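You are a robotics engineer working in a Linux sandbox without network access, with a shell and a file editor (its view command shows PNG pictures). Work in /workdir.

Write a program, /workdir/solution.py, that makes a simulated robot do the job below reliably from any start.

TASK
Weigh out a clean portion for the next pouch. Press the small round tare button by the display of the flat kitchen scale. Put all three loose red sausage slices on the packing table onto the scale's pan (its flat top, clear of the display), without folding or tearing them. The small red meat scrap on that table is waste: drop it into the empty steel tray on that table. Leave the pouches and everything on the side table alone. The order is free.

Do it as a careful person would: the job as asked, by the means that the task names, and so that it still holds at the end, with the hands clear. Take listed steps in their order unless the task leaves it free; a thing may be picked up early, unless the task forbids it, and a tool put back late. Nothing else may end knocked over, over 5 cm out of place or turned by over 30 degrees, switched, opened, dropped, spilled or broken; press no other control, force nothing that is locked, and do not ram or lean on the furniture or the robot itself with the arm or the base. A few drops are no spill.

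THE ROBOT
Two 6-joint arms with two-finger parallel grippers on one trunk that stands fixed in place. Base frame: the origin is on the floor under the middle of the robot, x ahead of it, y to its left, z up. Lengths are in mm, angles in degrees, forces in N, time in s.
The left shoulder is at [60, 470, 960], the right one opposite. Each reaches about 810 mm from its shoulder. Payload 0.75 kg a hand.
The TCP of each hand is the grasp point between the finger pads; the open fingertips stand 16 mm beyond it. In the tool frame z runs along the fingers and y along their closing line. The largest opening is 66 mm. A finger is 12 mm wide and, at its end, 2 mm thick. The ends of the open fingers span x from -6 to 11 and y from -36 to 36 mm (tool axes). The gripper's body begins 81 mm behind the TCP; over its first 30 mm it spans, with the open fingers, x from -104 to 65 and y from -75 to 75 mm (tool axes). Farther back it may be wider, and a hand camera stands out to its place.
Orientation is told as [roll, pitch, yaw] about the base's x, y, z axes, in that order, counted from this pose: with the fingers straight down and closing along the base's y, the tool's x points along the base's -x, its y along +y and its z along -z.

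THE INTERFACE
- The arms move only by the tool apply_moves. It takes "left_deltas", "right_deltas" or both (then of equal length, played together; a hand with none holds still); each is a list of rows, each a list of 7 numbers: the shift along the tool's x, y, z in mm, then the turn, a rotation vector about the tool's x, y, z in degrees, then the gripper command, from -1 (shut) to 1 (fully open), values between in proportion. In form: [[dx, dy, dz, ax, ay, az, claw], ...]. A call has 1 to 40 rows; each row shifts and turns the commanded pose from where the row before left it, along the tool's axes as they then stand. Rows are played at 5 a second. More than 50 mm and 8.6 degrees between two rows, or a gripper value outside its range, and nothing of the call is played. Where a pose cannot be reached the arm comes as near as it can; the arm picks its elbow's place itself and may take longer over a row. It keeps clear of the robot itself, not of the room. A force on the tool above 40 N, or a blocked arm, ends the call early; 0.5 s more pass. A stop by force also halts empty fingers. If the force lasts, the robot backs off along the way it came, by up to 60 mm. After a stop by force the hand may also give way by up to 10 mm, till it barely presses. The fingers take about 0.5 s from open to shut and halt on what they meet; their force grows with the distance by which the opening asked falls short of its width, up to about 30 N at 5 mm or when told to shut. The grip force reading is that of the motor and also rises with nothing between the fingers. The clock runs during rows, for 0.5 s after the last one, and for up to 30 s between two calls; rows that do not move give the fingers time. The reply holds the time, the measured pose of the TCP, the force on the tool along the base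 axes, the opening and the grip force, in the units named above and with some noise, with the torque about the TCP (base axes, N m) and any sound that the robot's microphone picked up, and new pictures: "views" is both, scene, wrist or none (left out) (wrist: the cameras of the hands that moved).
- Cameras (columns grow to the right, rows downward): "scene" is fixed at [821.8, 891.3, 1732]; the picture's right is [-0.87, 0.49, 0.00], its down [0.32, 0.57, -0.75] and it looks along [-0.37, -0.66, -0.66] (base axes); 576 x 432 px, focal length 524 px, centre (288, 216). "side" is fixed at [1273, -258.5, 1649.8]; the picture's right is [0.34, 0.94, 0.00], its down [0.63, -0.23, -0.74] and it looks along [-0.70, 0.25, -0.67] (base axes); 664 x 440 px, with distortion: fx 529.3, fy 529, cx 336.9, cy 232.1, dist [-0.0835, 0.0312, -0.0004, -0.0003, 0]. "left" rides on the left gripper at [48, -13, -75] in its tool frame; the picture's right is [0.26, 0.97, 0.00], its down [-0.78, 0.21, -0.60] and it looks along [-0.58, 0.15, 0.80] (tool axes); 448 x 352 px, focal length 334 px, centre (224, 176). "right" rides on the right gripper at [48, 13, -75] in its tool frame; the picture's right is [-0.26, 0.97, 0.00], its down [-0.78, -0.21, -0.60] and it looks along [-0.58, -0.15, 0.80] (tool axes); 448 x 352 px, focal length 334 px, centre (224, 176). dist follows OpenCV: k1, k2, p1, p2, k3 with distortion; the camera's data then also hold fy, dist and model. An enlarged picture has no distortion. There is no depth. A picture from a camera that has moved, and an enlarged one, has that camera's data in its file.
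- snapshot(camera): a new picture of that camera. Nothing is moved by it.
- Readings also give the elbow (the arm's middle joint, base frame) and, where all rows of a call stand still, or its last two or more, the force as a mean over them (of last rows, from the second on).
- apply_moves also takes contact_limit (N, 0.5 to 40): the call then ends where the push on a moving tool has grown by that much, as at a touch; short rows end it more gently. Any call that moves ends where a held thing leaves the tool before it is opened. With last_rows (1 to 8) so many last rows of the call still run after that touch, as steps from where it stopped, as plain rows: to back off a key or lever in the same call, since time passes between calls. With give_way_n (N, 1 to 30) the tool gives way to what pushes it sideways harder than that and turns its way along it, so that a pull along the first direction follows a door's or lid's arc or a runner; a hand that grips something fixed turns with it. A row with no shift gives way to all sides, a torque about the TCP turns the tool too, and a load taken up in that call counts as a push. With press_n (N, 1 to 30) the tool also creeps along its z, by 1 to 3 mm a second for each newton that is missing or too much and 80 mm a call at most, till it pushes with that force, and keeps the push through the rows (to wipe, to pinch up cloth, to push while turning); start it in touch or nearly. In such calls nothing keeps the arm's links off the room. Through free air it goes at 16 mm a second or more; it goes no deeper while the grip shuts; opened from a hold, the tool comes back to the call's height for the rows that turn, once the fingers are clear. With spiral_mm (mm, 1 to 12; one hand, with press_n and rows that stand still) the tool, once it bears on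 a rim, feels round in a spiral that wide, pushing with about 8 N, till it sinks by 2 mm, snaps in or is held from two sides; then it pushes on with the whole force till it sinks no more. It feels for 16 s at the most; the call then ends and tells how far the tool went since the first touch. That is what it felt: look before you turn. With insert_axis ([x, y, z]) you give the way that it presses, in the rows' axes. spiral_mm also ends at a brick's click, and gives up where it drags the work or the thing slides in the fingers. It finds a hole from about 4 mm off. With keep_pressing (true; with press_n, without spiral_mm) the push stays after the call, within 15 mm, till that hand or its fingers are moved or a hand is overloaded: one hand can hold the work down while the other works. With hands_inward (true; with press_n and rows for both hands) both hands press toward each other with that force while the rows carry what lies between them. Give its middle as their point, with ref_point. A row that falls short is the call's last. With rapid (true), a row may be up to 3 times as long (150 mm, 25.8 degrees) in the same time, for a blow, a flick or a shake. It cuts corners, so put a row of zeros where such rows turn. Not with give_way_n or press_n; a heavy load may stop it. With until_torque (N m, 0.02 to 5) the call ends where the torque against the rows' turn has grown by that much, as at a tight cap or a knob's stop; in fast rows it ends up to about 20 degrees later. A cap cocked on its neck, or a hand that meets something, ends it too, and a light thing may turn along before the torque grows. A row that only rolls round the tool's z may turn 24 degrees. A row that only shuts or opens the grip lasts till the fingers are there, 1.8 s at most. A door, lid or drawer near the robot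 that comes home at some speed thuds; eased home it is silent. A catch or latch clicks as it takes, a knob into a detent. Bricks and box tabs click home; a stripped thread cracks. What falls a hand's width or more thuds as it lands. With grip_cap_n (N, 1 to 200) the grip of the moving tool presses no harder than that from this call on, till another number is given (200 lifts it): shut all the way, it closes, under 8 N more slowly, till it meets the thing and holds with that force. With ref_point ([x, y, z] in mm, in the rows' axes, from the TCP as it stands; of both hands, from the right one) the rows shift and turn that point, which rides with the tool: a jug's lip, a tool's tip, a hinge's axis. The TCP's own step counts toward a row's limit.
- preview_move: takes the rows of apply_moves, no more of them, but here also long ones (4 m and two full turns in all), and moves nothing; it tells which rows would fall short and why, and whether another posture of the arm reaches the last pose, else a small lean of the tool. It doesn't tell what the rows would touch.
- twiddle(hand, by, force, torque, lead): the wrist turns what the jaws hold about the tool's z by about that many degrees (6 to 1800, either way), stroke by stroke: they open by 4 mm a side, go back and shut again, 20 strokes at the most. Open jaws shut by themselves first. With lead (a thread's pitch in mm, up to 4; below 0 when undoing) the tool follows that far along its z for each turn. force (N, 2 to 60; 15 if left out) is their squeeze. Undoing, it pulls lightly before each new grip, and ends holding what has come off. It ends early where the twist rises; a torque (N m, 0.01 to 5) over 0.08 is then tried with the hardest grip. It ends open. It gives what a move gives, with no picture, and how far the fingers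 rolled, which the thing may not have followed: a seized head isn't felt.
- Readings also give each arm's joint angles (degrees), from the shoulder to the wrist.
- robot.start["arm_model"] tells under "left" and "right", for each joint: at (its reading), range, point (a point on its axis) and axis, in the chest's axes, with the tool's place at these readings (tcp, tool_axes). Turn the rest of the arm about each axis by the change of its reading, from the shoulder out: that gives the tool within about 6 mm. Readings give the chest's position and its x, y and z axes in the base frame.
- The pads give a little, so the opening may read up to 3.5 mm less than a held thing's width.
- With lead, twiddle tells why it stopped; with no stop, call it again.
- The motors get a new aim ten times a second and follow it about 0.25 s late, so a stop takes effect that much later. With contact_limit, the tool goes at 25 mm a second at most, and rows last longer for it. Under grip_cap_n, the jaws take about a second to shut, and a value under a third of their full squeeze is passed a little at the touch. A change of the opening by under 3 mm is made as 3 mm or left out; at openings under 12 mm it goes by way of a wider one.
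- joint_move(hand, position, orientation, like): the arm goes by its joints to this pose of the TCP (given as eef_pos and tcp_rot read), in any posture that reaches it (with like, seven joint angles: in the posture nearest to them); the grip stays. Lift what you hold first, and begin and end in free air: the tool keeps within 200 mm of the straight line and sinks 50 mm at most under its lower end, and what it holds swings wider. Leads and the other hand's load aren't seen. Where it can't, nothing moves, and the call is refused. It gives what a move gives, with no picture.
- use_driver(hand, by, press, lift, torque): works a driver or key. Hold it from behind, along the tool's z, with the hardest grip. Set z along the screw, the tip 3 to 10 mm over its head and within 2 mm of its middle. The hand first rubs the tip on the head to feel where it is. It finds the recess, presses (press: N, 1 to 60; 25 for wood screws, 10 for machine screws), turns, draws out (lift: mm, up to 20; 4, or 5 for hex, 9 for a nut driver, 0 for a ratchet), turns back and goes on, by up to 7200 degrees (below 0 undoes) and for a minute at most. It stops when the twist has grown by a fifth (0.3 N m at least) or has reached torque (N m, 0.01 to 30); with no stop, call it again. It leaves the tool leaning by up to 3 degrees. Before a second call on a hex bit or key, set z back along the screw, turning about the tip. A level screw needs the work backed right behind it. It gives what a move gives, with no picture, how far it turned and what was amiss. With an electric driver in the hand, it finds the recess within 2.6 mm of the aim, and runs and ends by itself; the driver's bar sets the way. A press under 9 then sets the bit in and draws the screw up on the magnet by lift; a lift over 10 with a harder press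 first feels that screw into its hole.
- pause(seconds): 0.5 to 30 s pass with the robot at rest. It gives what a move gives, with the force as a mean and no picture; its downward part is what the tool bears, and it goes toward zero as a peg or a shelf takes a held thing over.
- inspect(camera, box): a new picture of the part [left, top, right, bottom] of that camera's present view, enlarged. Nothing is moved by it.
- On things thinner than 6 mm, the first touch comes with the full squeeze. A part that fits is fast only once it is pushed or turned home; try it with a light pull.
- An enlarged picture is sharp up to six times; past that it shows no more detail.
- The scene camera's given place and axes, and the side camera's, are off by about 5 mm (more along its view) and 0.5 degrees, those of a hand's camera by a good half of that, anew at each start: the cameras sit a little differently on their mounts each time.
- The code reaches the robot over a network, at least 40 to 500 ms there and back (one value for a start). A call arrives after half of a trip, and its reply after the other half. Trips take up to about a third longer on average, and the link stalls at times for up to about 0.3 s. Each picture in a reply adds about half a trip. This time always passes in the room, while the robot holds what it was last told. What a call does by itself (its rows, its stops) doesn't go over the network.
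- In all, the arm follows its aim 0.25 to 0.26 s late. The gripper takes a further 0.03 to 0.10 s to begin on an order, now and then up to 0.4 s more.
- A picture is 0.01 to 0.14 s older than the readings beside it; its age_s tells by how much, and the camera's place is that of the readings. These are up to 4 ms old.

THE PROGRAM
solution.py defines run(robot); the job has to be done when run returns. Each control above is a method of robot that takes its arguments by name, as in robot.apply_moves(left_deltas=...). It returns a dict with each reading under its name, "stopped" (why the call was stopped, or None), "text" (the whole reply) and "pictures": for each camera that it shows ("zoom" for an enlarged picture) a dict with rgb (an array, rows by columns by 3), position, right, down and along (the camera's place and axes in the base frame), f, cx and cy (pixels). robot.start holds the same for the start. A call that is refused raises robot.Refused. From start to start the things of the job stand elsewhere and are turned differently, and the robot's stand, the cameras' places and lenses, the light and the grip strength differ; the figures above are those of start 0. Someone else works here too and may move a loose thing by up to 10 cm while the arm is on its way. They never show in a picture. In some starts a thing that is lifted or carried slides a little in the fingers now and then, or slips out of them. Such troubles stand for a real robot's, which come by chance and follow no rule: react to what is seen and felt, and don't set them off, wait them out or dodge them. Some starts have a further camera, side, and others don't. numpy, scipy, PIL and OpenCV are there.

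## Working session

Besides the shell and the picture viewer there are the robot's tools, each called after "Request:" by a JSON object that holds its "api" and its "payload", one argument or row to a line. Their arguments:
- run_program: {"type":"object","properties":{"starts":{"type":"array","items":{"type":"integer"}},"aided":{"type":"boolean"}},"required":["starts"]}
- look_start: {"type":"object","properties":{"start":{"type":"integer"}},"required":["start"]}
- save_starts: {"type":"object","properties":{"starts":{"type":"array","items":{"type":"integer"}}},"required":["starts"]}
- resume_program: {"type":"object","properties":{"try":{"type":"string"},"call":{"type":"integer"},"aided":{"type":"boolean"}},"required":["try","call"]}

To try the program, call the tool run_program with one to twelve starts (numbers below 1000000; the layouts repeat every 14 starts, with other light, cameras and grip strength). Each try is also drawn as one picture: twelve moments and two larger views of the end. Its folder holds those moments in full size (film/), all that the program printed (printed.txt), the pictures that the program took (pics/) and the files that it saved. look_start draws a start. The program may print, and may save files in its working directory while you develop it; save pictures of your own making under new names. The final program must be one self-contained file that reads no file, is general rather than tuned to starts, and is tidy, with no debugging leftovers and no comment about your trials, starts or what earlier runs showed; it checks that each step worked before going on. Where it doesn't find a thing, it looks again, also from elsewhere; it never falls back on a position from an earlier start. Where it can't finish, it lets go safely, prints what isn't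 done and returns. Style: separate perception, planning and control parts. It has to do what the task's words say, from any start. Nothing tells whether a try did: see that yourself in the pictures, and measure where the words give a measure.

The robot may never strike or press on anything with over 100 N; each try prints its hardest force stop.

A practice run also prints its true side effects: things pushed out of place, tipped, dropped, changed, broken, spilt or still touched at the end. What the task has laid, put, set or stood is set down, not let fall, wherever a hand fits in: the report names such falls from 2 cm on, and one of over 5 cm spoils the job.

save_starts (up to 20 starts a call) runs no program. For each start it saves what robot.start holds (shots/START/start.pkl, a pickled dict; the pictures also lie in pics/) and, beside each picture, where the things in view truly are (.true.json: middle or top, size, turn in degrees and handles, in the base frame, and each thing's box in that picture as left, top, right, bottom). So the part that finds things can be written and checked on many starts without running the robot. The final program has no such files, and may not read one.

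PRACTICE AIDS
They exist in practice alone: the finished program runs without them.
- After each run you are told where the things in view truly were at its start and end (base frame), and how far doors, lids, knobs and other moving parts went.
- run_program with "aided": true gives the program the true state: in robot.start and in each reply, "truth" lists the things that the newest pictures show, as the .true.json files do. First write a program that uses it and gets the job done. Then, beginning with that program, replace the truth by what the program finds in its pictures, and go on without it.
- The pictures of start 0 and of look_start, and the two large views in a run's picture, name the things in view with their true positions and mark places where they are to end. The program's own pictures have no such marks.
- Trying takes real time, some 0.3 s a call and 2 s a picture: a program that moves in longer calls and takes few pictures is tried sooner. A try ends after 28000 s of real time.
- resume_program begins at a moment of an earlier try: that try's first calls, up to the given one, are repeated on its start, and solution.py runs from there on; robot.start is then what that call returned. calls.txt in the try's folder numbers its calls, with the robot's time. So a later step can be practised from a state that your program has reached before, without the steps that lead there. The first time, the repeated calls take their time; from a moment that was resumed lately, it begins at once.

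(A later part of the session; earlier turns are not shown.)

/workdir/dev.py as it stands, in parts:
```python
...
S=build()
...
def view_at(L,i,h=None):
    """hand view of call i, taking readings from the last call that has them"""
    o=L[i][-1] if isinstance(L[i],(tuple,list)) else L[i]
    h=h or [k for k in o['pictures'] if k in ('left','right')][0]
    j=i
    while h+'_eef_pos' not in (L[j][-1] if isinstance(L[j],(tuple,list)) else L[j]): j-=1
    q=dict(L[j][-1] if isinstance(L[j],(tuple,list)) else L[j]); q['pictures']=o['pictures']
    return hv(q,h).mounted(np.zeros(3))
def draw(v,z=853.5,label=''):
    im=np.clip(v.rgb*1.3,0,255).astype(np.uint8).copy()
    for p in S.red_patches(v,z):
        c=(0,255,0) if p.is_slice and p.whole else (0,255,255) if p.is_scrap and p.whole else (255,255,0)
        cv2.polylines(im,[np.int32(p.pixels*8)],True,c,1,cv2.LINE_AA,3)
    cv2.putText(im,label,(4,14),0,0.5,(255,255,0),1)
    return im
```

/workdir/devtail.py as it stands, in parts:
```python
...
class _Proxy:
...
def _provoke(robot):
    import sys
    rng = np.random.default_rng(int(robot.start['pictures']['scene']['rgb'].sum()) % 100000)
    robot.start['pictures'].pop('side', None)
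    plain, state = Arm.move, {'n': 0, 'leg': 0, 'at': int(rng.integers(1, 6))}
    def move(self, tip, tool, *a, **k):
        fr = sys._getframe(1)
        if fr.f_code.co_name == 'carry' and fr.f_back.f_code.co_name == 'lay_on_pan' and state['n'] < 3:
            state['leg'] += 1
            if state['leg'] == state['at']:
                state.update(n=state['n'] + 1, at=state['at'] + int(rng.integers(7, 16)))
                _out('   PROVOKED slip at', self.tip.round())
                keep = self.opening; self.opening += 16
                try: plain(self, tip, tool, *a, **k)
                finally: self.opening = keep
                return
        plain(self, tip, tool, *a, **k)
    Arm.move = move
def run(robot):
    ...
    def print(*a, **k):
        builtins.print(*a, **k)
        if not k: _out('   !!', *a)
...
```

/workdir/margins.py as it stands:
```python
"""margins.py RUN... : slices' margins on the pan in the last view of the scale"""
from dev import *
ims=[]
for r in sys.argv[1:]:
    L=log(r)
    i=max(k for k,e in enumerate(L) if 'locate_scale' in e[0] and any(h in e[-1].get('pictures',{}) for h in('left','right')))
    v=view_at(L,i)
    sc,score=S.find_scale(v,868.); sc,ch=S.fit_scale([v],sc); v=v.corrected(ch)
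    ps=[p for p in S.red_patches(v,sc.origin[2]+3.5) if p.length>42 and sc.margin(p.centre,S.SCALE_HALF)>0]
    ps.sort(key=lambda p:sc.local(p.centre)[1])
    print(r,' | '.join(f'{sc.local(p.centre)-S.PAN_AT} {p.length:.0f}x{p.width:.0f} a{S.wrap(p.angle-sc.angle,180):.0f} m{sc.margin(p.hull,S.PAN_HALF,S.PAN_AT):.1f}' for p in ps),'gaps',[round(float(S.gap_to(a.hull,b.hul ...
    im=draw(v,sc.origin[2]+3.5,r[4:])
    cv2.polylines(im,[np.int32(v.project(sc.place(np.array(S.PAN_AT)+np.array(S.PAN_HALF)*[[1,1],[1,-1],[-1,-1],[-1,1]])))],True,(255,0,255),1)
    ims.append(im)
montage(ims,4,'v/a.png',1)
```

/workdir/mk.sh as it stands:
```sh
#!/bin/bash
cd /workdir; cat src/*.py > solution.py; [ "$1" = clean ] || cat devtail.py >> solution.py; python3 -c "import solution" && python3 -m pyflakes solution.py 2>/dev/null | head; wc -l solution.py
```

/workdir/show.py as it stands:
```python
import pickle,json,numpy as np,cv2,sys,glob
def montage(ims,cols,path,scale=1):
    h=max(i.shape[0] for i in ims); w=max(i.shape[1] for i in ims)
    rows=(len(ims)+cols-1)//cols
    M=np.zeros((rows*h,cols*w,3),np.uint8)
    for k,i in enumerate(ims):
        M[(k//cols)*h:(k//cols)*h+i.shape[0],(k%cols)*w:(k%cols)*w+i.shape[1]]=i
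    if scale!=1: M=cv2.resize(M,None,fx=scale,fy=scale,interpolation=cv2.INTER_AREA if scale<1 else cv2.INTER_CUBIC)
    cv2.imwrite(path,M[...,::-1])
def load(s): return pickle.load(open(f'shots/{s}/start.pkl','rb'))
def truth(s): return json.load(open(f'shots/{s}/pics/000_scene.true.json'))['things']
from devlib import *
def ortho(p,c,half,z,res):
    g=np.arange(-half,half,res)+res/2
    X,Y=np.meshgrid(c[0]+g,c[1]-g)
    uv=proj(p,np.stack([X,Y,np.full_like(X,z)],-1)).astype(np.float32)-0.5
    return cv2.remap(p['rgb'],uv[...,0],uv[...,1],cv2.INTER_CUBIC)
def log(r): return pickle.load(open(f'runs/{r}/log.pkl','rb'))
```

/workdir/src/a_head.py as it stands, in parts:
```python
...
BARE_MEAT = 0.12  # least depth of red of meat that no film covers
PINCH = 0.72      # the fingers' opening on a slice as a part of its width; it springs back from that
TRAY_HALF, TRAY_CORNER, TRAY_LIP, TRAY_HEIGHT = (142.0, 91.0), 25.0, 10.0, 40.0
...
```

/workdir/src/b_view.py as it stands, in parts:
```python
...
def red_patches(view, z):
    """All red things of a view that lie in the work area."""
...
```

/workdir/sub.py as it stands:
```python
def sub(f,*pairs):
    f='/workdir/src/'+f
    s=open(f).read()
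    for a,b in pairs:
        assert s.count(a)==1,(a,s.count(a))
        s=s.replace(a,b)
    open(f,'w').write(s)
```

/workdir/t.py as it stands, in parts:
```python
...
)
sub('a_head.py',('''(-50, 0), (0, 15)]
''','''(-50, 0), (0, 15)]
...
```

View /workdir/v/a.png

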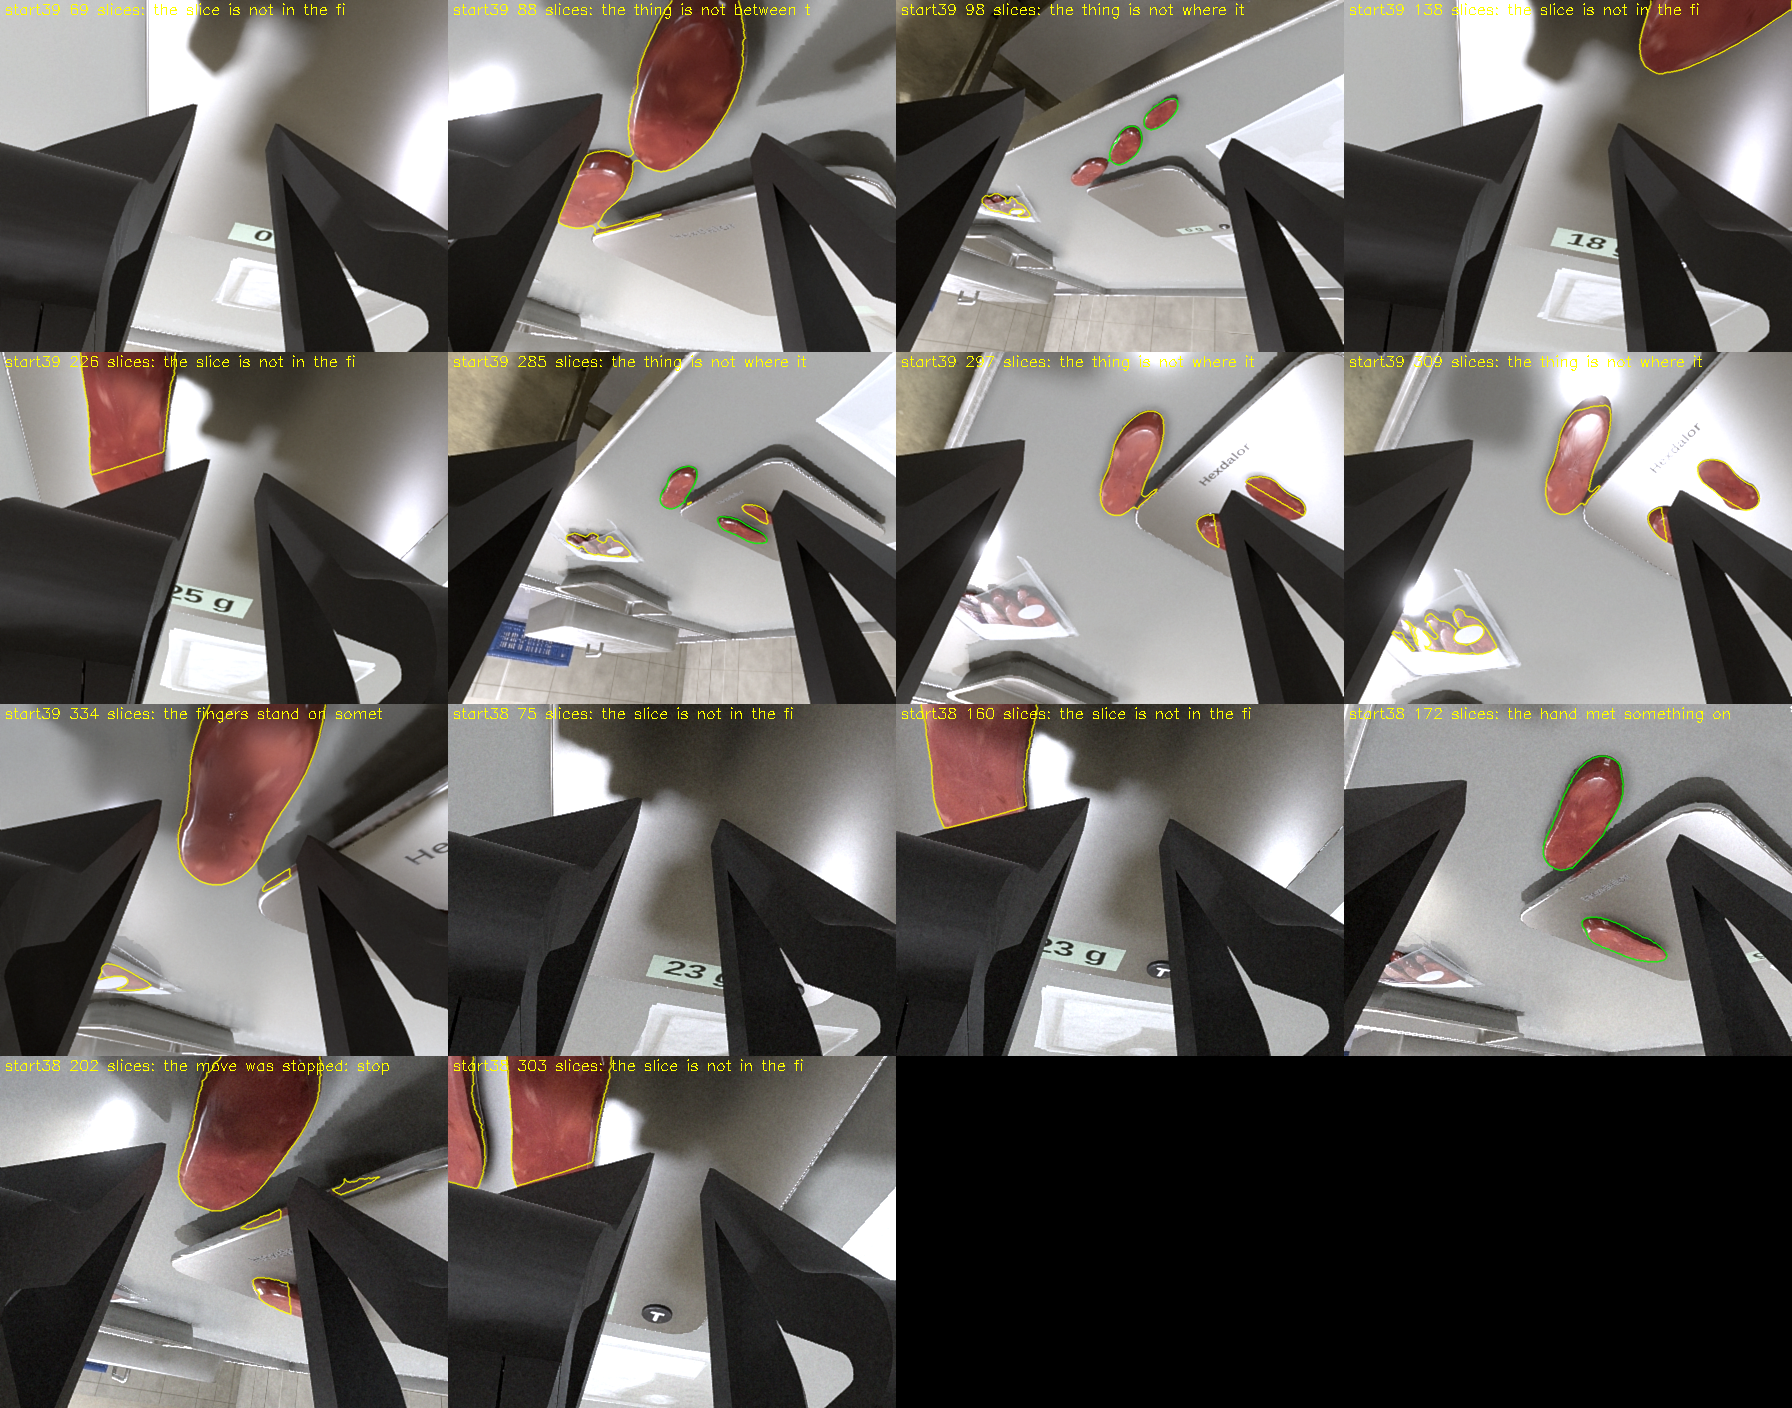

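```bash
cd /workdir && sed -i "s/'at': int(rng.integers(1, 6))/'at': int(rng.integers(2, 10))/; s/int(rng.integers(7, 16))/int(rng.integers(12, 24))/; s/    def move(self, tip, tool, \*a, \*\*k):/    def w(self, tip, tool, *a, **k):/; s/Arm.move = move/Arm.move = w/" devtail.py && python3 - <<'EOF'
from sub import sub
sub('a_head.py',("# the fingers' opening on a slice as a part of its width; it springs back from that","# the fingers' opening on a slice as a part of its width: a hold of about a newton"))
EOF
./mk.sh
```

```text
1474 solution.py
```

Request:
{"api": "run_program", "payload": {
  "starts": [40,41,43,44,46,47,53,56]
}}

```text
start 40: the program ran to its end; ended at 450 s after 361 calls; force stops 0; side effects: none; picture: runs/019_start40/film.png
truly, at the start (base frame, mm): kitchen scale tare button middle [631.0, 285.0, 869.0], slid to -0.0 (shut 0.0, open 2.0); loose sausage slice middle [388.0, 190.0, 855.0]; kitchen scale pan top [527.0, 230.0, 868.0], turned 90.0 degrees; loose sausage slice middle [389.0, 270.0, 854.0]; loose sausage slice middle [360.0, 340.0, 853.0]; sausage scrap middle [343.0, -333.0, 852.0], turned -105.0 degrees; steel tray middle [608.0, -311.0, 870.0], turned 171.0 degrees; slice of the part-filled pouch middle [400.0, -111.0, 861.0]; slice of the part-filled pouch middle [407.0, -104.0, 854.0]; slice of the part-filled pouch middle [426.0, -96.0, 862.0]; part-filled pouch middle [418.0, -68.0, 861.0]; slice of the part-filled pouch middle [428.0, -78.0, 854.0]; slice of the part-filled pouch middle [445.0, -75.0, 862.0]; slice of the part-filled pouch middle [451.0, -54.0, 854.0]; slice of the part-filled pouch middle [462.0, -51.0, 861.0]; sealed sausage pack middle [595.0, 795.0, 894.0], turned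 4.0 degrees
truly, at the end (base frame, mm): kitchen scale tare button middle [631.0, 285.0, 869.0], slid to -0.0 (shut 0.0, open 2.0); loose sausage slice middle [522.0, 189.0, 873.0]; kitchen scale pan top [527.0, 230.0, 868.0], turned 90.0 degrees; loose sausage slice middle [499.0, 241.0, 872.0]; loose sausage slice middle [527.0, 284.0, 871.0]; sausage scrap middle [586.0, -320.0, 857.0], turned -111.0 degrees; steel tray middle [608.0, -311.0, 870.0], turned 171.0 degrees; slice of the part-filled pouch middle [400.0, -111.0, 861.0]; slice of the part-filled pouch middle [426.0, -96.0, 862.0]; part-filled pouch middle [418.0, -68.0, 861.0]; slice of the part-filled pouch middle [428.0, -78.0, 854.0]; slice of the part-filled pouch middle [445.0, -75.0, 862.0]; slice of the part-filled pouch middle [451.0, -54.0, 854.0]; slice of the part-filled pouch middle [462.0, -51.0, 861.0]; sealed sausage pack middle [595.0, 795.0, 894.0], turned 4.0 degrees; sealed sausage pack middle [598.0, 708.0, 865.0], turned -173.0 degrees
truly, parts that move: kitchen scale tare button slides from 0 (shut) to 2 (open) mm: -0 at the start, -0 to 2 on the way, -0 at the end
slices: the slice is not in the fingers
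slices: the slice is not in the fingers
scrap: the thing is not where it was seen
Done: tared, three slices on the pan, scrap in the tray.

start 41: the program ran to its end; ended at 514 s after 396 calls; force stops 0; side effects: none; picture: runs/019_start41/film.png
truly, at the start (base frame, mm): kitchen scale tare button middle [631.0, 335.0, 869.0], slid to -0.0 (shut 0.0, open 2.0); loose sausage slice middle [388.0, 240.0, 855.0]; kitchen scale pan top [527.0, 280.0, 868.0], turned 90.0 degrees; loose sausage slice middle [389.0, 320.0, 854.0]; loose sausage slice middle [360.0, 390.0, 853.0]; sausage scrap middle [358.0, -261.0, 852.0], turned 45.0 degrees; steel tray middle [613.0, -256.0, 870.0], turned 161.0 degrees; slice of the part-filled pouch middle [400.0, -61.0, 861.0]; slice of the part-filled pouch middle [426.0, -46.0, 862.0]; part-filled pouch middle [418.0, -18.0, 861.0]; slice of the part-filled pouch middle [445.0, -25.0, 862.0]; slice of the part-filled pouch middle [462.0, -1.0, 861.0]; sealed sausage pack middle [598.0, 758.0, 865.0], turned -173.0 degrees; sealed sausage pack middle [595.0, 845.0, 894.0], turned 4.0 degrees; top pouch of the fan middle [494.0, 502.0, 852.0]; lower pouch of the fan middle [497.0, 499.0, 850.0]
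truly, at the end (base frame, mm): kitchen scale tare button middle [631.0, 335.0, 869.0], slid to -0.0 (shut 0.0, open 2.0); loose sausage slice middle [519.0, 240.0, 873.0]; kitchen scale pan top [527.0, 280.0, 868.0], turned 90.0 degrees; loose sausage slice middle [520.0, 275.0, 872.0]; loose sausage slice middle [532.0, 308.0, 871.0]; sausage scrap middle [590.0, -243.0, 857.0], turned 30.0 degrees; steel tray middle [613.0, -256.0, 870.0], turned 161.0 degrees; slice of the part-filled pouch middle [400.0, -61.0, 861.0]; slice of the part-filled pouch middle [426.0, -46.0, 862.0]; part-filled pouch middle [418.0, -18.0, 861.0]; slice of the part-filled pouch middle [445.0, -25.0, 862.0]; slice of the part-filled pouch middle [462.0, -1.0, 861.0]; sealed sausage pack middle [595.0, 845.0, 894.0], turned 4.0 degrees; sealed sausage pack middle [598.0, 758.0, 865.0], turned -173.0 degrees; top pouch of the fan middle [494.0, 502.0, 852.0]; lower pouch of the fan middle [497.0, 499.0, 850.0]
truly, parts that move: kitchen scale tare button slides from 0 (shut) to 2 (open) mm: -0 at the start, -0 to 2 on the way, -0 at the end
slices: the slice is not in the fingers
slices: the slice is not in the fingers
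slices: the slice is not in the fingers
Done: tared, three slices on the pan, scrap in the tray.

start 43: the program ran to its end; ended at 501 s after 434 calls; force stops 0; side effects: none; picture: runs/019_start43/film.png
truly, at the start (base frame, mm): kitchen scale tare button middle [631.0, 335.0, 869.0], slid to -0.0 (shut 0.0, open 2.0); loose sausage slice middle [388.0, 240.0, 855.0]; kitchen scale pan top [527.0, 280.0, 868.0], turned 90.0 degrees; loose sausage slice middle [389.0, 320.0, 854.0]; loose sausage slice middle [360.0, 390.0, 853.0]; sausage scrap middle [322.0, -227.0, 852.0], turned -79.0 degrees; steel tray middle [491.0, -261.0, 870.0], turned 180.0 degrees; slice of the part-filled pouch middle [400.0, -61.0, 861.0]; slice of the part-filled pouch middle [407.0, -54.0, 854.0]; slice of the part-filled pouch middle [426.0, -46.0, 862.0]; part-filled pouch middle [418.0, -18.0, 861.0]; slice of the part-filled pouch middle [428.0, -28.0, 854.0]; slice of the part-filled pouch middle [445.0, -25.0, 862.0]; slice of the part-filled pouch middle [451.0, -4.0, 854.0]; slice of the part-filled pouch middle [462.0, -1.0, 861.0]; sealed sausage pack middle [598.0, 758.0, 865.0], turned -173.0 degrees
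truly, at the end (base frame, mm): kitchen scale tare button middle [631.0, 334.0, 869.0], slid to -0.0 (shut 0.0, open 2.0); loose sausage slice middle [521.0, 234.0, 873.0]; kitchen scale pan top [527.0, 280.0, 868.0], turned 90.0 degrees; loose sausage slice middle [529.0, 279.0, 872.0]; loose sausage slice middle [526.0, 318.0, 871.0]; sausage scrap middle [465.0, -273.0, 857.0], turned -48.0 degrees; steel tray middle [491.0, -261.0, 870.0], turned 180.0 degrees; slice of the part-filled pouch middle [400.0, -61.0, 861.0]; slice of the part-filled pouch middle [407.0, -54.0, 854.0]; slice of the part-filled pouch middle [426.0, -46.0, 862.0]; part-filled pouch middle [418.0, -18.0, 861.0]; slice of the part-filled pouch middle [428.0, -28.0, 854.0]; slice of the part-filled pouch middle [445.0, -25.0, 862.0]; slice of the part-filled pouch middle [451.0, -4.0, 854.0]; slice of the part-filled pouch middle [462.0, -1.0, 861.0]; sealed sausage pack middle [598.0, 758.0, 865.0], turned -173.0 degrees
truly, parts that move: kitchen scale tare button slides from 0 (shut) to 2 (open) mm: -0 at the start, -0 to 2 on the way, -0 at the end
slices: the slice is not in the fingers
slices: the thing is not where it was seen
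slices: the thing is not where it was seen
slices: the thing is not where it was seen
slices: the slice is not in the fingers
slices: the thing did not lie still
slices: the slice is not in the fingers
Done: tared, three slices on the pan, scrap in the tray.

start 44: the program ran to its end; ended at 362 s after 331 calls; force stops 0; side effects: none; picture: runs/019_start44/film.png
truly, at the start (base frame, mm): kitchen scale tare button middle [631.0, 335.0, 869.0], slid to -0.0 (shut 0.0, open 2.0); loose sausage slice middle [388.0, 240.0, 855.0]; kitchen scale pan top [527.0, 280.0, 868.0], turned 90.0 degrees; loose sausage slice middle [389.0, 320.0, 854.0]; loose sausage slice middle [360.0, 390.0, 853.0]; sausage scrap middle [324.0, -162.0, 852.0], turned -63.0 degrees; steel tray middle [520.0, -280.0, 870.0], turned -169.0 degrees; slice of the part-filled pouch middle [400.0, -61.0, 861.0]; slice of the part-filled pouch middle [426.0, -46.0, 862.0]; part-filled pouch middle [418.0, -18.0, 861.0]; slice of the part-filled pouch middle [445.0, -25.0, 862.0]; slice of the part-filled pouch middle [462.0, -1.0, 861.0]; sealed sausage pack middle [598.0, 758.0, 865.0], turned -173.0 degrees; sealed sausage pack middle [595.0, 845.0, 894.0], turned 4.0 degrees; top pouch of the fan middle [494.0, 502.0, 852.0]; lower pouch of the fan middle [497.0, 499.0, 850.0]
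truly, at the end (base frame, mm): kitchen scale tare button middle [631.0, 335.0, 869.0], slid to -0.0 (shut 0.0, open 2.0); loose sausage slice middle [520.0, 240.0, 873.0]; kitchen scale pan top [527.0, 280.0, 868.0], turned 90.0 degrees; loose sausage slice middle [501.0, 294.0, 872.0]; loose sausage slice middle [525.0, 333.0, 871.0]; sausage scrap middle [490.0, -273.0, 857.0], turned -42.0 degrees; steel tray middle [520.0, -280.0, 870.0], turned -169.0 degrees; slice of the part-filled pouch middle [400.0, -61.0, 861.0]; slice of the part-filled pouch middle [426.0, -46.0, 862.0]; part-filled pouch middle [418.0, -18.0, 861.0]; slice of the part-filled pouch middle [445.0, -25.0, 862.0]; slice of the part-filled pouch middle [462.0, -1.0, 861.0]; sealed sausage pack middle [595.0, 845.0, 894.0], turned 4.0 degrees; sealed sausage pack middle [598.0, 758.0, 865.0], turned -173.0 degrees; top pouch of the fan middle [494.0, 502.0, 852.0]; lower pouch of the fan middle [497.0, 499.0, 850.0]
truly, parts that move: kitchen scale tare button slides from 0 (shut) to 2 (open) mm: -0 at the start, -0 to 2 on the way, -0 at the end
slices: the slice is not in the fingers
slices: the slice is not in the fingers
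Done: tared, three slices on the pan, scrap in the tray.

start 46: the program ran to its end; ended at 369 s after 338 calls; force stops 0; side effects: none; picture: runs/019_start46/film.png
truly, at the start (base frame, mm): kitchen scale tare button middle [631.0, 335.0, 869.0], slid to -0.0 (shut 0.0, open 2.0); loose sausage slice middle [388.0, 240.0, 855.0]; kitchen scale pan top [527.0, 280.0, 868.0], turned 90.0 degrees; loose sausage slice middle [389.0, 320.0, 854.0]; loose sausage slice middle [360.0, 390.0, 853.0]; sausage scrap middle [374.0, -228.0, 852.0], turned -38.0 degrees; steel tray middle [578.0, -247.0, 870.0], turned 10.0 degrees; slice of the part-filled pouch middle [400.0, -61.0, 861.0]; slice of the part-filled pouch middle [426.0, -46.0, 862.0]; part-filled pouch middle [418.0, -18.0, 861.0]; slice of the part-filled pouch middle [428.0, -28.0, 854.0]; slice of the part-filled pouch middle [445.0, -25.0, 862.0]; slice of the part-filled pouch middle [462.0, -1.0, 861.0]; top pouch of the fan middle [494.0, 502.0, 852.0]; lower pouch of the fan middle [497.0, 499.0, 850.0]; lower pouch of the fan middle [508.0, 493.0, 851.0]
truly, at the end (base frame, mm): kitchen scale tare button middle [631.0, 335.0, 869.0], slid to -0.0 (shut 0.0, open 2.0); loose sausage slice middle [519.0, 237.0, 873.0]; kitchen scale pan top [527.0, 280.0, 868.0], turned 90.0 degrees; loose sausage slice middle [502.0, 291.0, 872.0]; loose sausage slice middle [527.0, 336.0, 871.0]; sausage scrap middle [542.0, -264.0, 857.0], turned 23.0 degrees; steel tray middle [578.0, -247.0, 870.0], turned 10.0 degrees; slice of the part-filled pouch middle [400.0, -61.0, 861.0]; slice of the part-filled pouch middle [407.0, -54.0, 854.0]; slice of the part-filled pouch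 middle [426.0, -46.0, 862.0]; part-filled pouch middle [418.0, -18.0, 861.0]; slice of the part-filled pouch middle [428.0, -28.0, 854.0]; slice of the part-filled pouch middle [445.0, -25.0, 862.0]; slice of the part-filled pouch middle [451.0, -5.0, 854.0]; slice of the part-filled pouch middle [462.0, -1.0, 861.0]; top pouch of the fan middle [494.0, 502.0, 852.0]
truly, parts that move: kitchen scale tare button slides from 0 (shut) to 2 (open) mm: -0 at the start, -0 to 2 on the way, -0 at the end
slices: the slice is not in the fingers
slices: the slice is not in the fingers
Done: tared, three slices on the pan, scrap in the tray.

start 47: the program ran to its end; ended at 388 s after 352 calls; force stops 0; side effects: none; picture: runs/019_start47/film.png
truly, at the start (base frame, mm): kitchen scale tare button middle [631.0, 335.0, 869.0], slid to -0.0 (shut 0.0, open 2.0); loose sausage slice middle [388.0, 240.0, 855.0]; kitchen scale pan top [527.0, 280.0, 868.0], turned 90.0 degrees; loose sausage slice middle [389.0, 320.0, 854.0]; loose sausage slice middle [360.0, 390.0, 853.0]; sausage scrap middle [348.0, -263.0, 852.0], turned -160.0 degrees; steel tray middle [537.0, -242.0, 870.0], turned 15.0 degrees; slice of the part-filled pouch middle [400.0, -61.0, 861.0]; slice of the part-filled pouch middle [426.0, -46.0, 862.0]; part-filled pouch middle [418.0, -18.0, 861.0]; slice of the part-filled pouch middle [428.0, -28.0, 854.0]; slice of the part-filled pouch middle [445.0, -25.0, 862.0]; slice of the part-filled pouch middle [451.0, -5.0, 854.0]; slice of the part-filled pouch middle [462.0, -1.0, 861.0]; sealed sausage pack middle [595.0, 845.0, 894.0], turned 4.0 degrees; sealed sausage pack middle [598.0, 758.0, 865.0], turned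 -173.0 degrees
truly, at the end (base frame, mm): kitchen scale tare button middle [631.0, 335.0, 869.0], slid to -0.0 (shut 0.0, open 2.0); loose sausage slice middle [513.0, 238.0, 873.0]; kitchen scale pan top [527.0, 280.0, 868.0], turned 90.0 degrees; loose sausage slice middle [518.0, 331.0, 872.0]; loose sausage slice middle [511.0, 291.0, 871.0]; sausage scrap middle [516.0, -249.0, 857.0], turned -150.0 degrees; steel tray middle [537.0, -242.0, 870.0], turned 15.0 degrees; slice of the part-filled pouch middle [400.0, -61.0, 861.0]; slice of the part-filled pouch middle [426.0, -46.0, 862.0]; part-filled pouch middle [418.0, -18.0, 861.0]; slice of the part-filled pouch middle [428.0, -28.0, 854.0]; slice of the part-filled pouch middle [445.0, -25.0, 862.0]; slice of the part-filled pouch middle [451.0, -5.0, 854.0]; slice of the part-filled pouch middle [462.0, -1.0, 861.0]; sealed sausage pack middle [595.0, 845.0, 894.0], turned 4.0 degrees; sealed sausage pack middle [598.0, 758.0, 865.0], turned -173.0 degrees
truly, parts that move: kitchen scale tare button slides from 0 (shut) to 2 (open) mm: -0 at the start, -0 to 2 on the way, -0 at the end
slices: the slice is not in the fingers
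slices: the thing is not where it was seen
slices: the thing is not where it was seen
slices: the thing is not where it was seen
slices: the slice is not in the fingers
slices: the slice is not in the fingers
Done: tared, three slices on the pan, scrap in the tray.

start 53: the program ran to its end; ended at 473 s after 431 calls; force stops 0; side effects: none; picture: runs/019_start53/film.png
truly, at the start (base frame, mm): kitchen scale tare button middle [681.0, 285.0, 869.0], slid to -0.0 (shut 0.0, open 2.0); loose sausage slice middle [438.0, 190.0, 855.0]; kitchen scale pan top [577.0, 230.0, 868.0], turned 90.0 degrees; loose sausage slice middle [439.0, 270.0, 854.0]; loose sausage slice middle [410.0, 340.0, 853.0]; sausage scrap middle [367.0, -269.0, 852.0], turned -123.0 degrees; steel tray middle [640.0, -307.0, 870.0], turned -19.0 degrees; slice of the part-filled pouch middle [450.0, -111.0, 861.0]; slice of the part-filled pouch middle [476.0, -96.0, 862.0]; part-filled pouch middle [468.0, -68.0, 861.0]; slice of the part-filled pouch middle [495.0, -75.0, 862.0]; slice of the part-filled pouch middle [512.0, -51.0, 861.0]; sealed sausage pack middle [645.0, 795.0, 894.0], turned 4.0 degrees; sealed sausage pack middle [648.0, 708.0, 865.0], turned -173.0 degrees; slice of the filled pouch middle [440.0, 1006.0, 863.0]; slice of the filled pouch middle [443.0, 1017.0, 872.0]
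truly, at the end (base frame, mm): kitchen scale tare button middle [681.0, 285.0, 869.0], slid to -0.0 (shut 0.0, open 2.0); loose sausage slice middle [562.0, 182.0, 873.0]; kitchen scale pan top [577.0, 230.0, 868.0], turned 90.0 degrees; loose sausage slice middle [575.0, 226.0, 872.0]; loose sausage slice middle [575.0, 266.0, 871.0]; sausage scrap middle [633.0, -288.0, 857.0], turned -161.0 degrees; steel tray middle [640.0, -307.0, 870.0], turned -19.0 degrees; slice of the part-filled pouch middle [450.0, -111.0, 861.0]; slice of the part-filled pouch middle [476.0, -96.0, 862.0]; part-filled pouch middle [468.0, -68.0, 861.0]; slice of the part-filled pouch middle [495.0, -75.0, 862.0]; slice of the part-filled pouch middle [512.0, -51.0, 861.0]; sealed sausage pack middle [645.0, 795.0, 894.0], turned 4.0 degrees; slice of the filled pouch middle [440.0, 1006.0, 863.0]; sealed sausage pack middle [648.0, 708.0, 865.0], turned -173.0 degrees; slice of the filled pouch middle [443.0, 1017.0, 872.0]
truly, parts that move: kitchen scale tare button slides from 0 (shut) to 2 (open) mm: -0 at the start, -0 to 2 on the way, -0 at the end
slices: the slice is not in the fingers
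slices: the thing is not where it was seen
slices: the slice is not in the fingers
slices: the slice is not in the fingers
scrap: the move was stopped: stopped in row 2 (right hand): the held thing left the tool; the commanded pose is now the measured one
Done: tared, three slices on the pan, scrap in the tray.

start 56: the program ran to its end; ended at 470 s after 382 calls; force stops 0; side effects: none; picture: runs/019_start56/film.png
truly, at the start (base frame, mm): kitchen scale tare button middle [631.0, 285.0, 869.0], slid to -0.0 (shut 0.0, open 2.0); loose sausage slice middle [388.0, 190.0, 855.0]; kitchen scale pan top [527.0, 230.0, 868.0], turned 90.0 degrees; loose sausage slice middle [389.0, 270.0, 854.0]; loose sausage slice middle [360.0, 340.0, 853.0]; sausage scrap middle [492.0, -213.0, 852.0], turned -76.0 degrees; steel tray middle [586.0, -343.0, 870.0], turned 6.0 degrees; slice of the part-filled pouch middle [400.0, -111.0, 861.0]; part-filled pouch middle [418.0, -68.0, 861.0]; slice of the part-filled pouch middle [426.0, -96.0, 862.0]; slice of the part-filled pouch middle [428.0, -78.0, 854.0]; slice of the part-filled pouch middle [445.0, -75.0, 862.0]; sealed sausage pack middle [595.0, 795.0, 894.0], turned 4.0 degrees; sealed sausage pack middle [598.0, 708.0, 865.0], turned -173.0 degrees; slice of the part-filled pouch middle [451.0, -54.0, 854.0]; slice of the part-filled pouch middle [462.0, -51.0, 861.0]
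truly, at the end (base frame, mm): kitchen scale tare button middle [631.0, 285.0, 869.0], slid to -0.0 (shut 0.0, open 2.0); loose sausage slice middle [512.0, 188.0, 873.0]; kitchen scale pan top [527.0, 230.0, 868.0], turned 90.0 degrees; loose sausage slice middle [521.0, 232.0, 872.0]; loose sausage slice middle [524.0, 270.0, 871.0]; sausage scrap middle [497.0, -340.0, 857.0], turned -161.0 degrees; steel tray middle [537.0, -329.0, 870.0], turned 6.0 degrees; slice of the part-filled pouch middle [400.0, -111.0, 861.0]; slice of the part-filled pouch middle [407.0, -104.0, 854.0]; part-filled pouch middle [418.0, -68.0, 861.0]; slice of the part-filled pouch middle [426.0, -96.0, 862.0]; slice of the part-filled pouch middle [428.0, -78.0, 854.0]; slice of the part-filled pouch middle [445.0, -75.0, 862.0]; sealed sausage pack middle [595.0, 795.0, 894.0], turned 4.0 degrees; sealed sausage pack middle [598.0, 708.0, 865.0], turned -173.0 degrees; slice of the part-filled pouch middle [451.0, -54.0, 854.0]
truly, parts that move: kitchen scale tare button slides from 0 (shut) to 2 (open) mm: -0 at the start, -0 to 2 on the way, -0 at the end
slices: the slice is not in the fingers
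slices: the thing is not where it was seen
slices: the slice is not in the fingers
slices: the slice is not in the fingers
Done: tared, three slices on the pan, scrap in the tray.
```

```bash
cd /workdir && cat > t.py <<'EOF'
from dev import *
import re
ims=[]
for r in ['019_start40','019_start43','019_start47','019_start53','019_start56']:
    L=log(r); last=None
    for l in open(f'runs/{r}/out.txt'):
        m=re.match(r'(\d+) ',l)
        if m and any(h in L[int(m[1])][2].get('pictures',{}) for h in('left','right')): last=int(m[1])
        if l.startswith('   !!') and ('where it' in l or 'still' in l):
            v=view_at(L,last); ims.append(draw(v,label=f'{r[4:]} {last} {l[6:40]}'))
            print(r,last,L[last][0],[(tuple(int(x) for x in p.centre),round(p.length),round(p.width),p.whole,round(p.raggedness,2),round(p.solidity,2),round(float(p.colour),2)) for p in S.red_patches(v,853.5) if p.length>9])
montage(ims,4,'v/b.png',1)
EOF
python3 t.py | cut -c1-330; python3 margins.py 019_start{40,41,43,44,46,47,53,56}
```

```text
019_start40 296 move<travel<look [((640, 556), 35, 18, False, 0.17, 0.78, 0.09), ((697, 661), 35, 27, True, 0.13, 0.93, 0.1), ((748, 648), 34, 24, True, 0.11, 0.95, 0.09), ((803, 622), 74, 19, False, 0.13, 0.9, 0.11)]
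019_start43 92 move<travel<straddle [((478, 251), 133, 36, True, 0.08, 0.96, 0.25), ((432, 331), 86, 41, False, 0.03, 0.98, 0.3), ((406, 408), 67, 29, True, 0.02, 0.98, 0.3)]
019_start43 103 move<travel<straddle [((461, 255), 115, 34, True, 0.08, 0.97, 0.25), ((421, 334), 84, 38, False, 0.03, 0.98, 0.31), ((395, 410), 66, 27, True, 0.02, 0.98, 0.31)]
019_start43 114 move<travel<straddle [((504, 242), 161, 38, True, 0.07, 0.97, 0.25), ((419, 400), 68, 32, True, 0.02, 0.98, 0.26), ((447, 323), 90, 45, True, 0.03, 0.98, 0.26)]
019_start43 217 move<close_in<straddle [((369, 389), 56, 27, True, 0.02, 0.99, 0.31), ((386, 321), 84, 30, True, 0.05, 0.99, 0.31), ((542, 201), 137, 37, True, 0.05, 0.97, 0.22)]
019_start47 83 move<close_in<straddle [((388, 312), 58, 36, False, 0.15, 0.99, 0.31), ((443, 243), 122, 39, True, 0.05, 0.98, 0.26)]
019_start47 94 move<close_in<straddle [((438, 242), 113, 38, False, 0.05, 0.98, 0.25), ((387, 312), 60, 36, False, 0.13, 0.99, 0.29)]
019_start47 103 move<travel<straddle [((449, 28), 13, 8, False, 0.08, 0.93, 0.09), ((435, 31), 16, 9, False, 0.13, 0.95, 0.09), ((345, 394), 61, 25, True, 0.02, 0.98, 0.28), ((379, 326), 84, 36, True, 0.03, 0.98, 0.3), ((442, 251), 127, 37, True, 0.05, 0.98, 0.23)]
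019_start53 92 move<travel<straddle [((487, -22), 30, 23, False, 0.12, 0.8, 0.09), ((453, -9), 35, 32, False, 0.15, 0.79, 0.09), ((470, 198), 113, 34, True, 0.06, 0.97, 0.25), ((418, 281), 80, 34, True, 0.03, 0.98, 0.3), ((393, 351), 60, 24, False, 0.03, 0.98, 0.31)]
019_start56 82 move<close_in<straddle [((400, 258), 56, 37, False, 0.15, 0.99, 0.33), ((455, 185), 132, 39, True, 0.05, 0.99, 0.27)]Traceback (most recent call last):
  File "/workdir/margins.py", line 6, in <module>
    i=max(k for k,e in enumerate(L) if 'locate_scale' in e[0] and any(h in e[-1].get('pictures',{}) for h in('left','right')))
ValueError: max() iterable argument is empty
```

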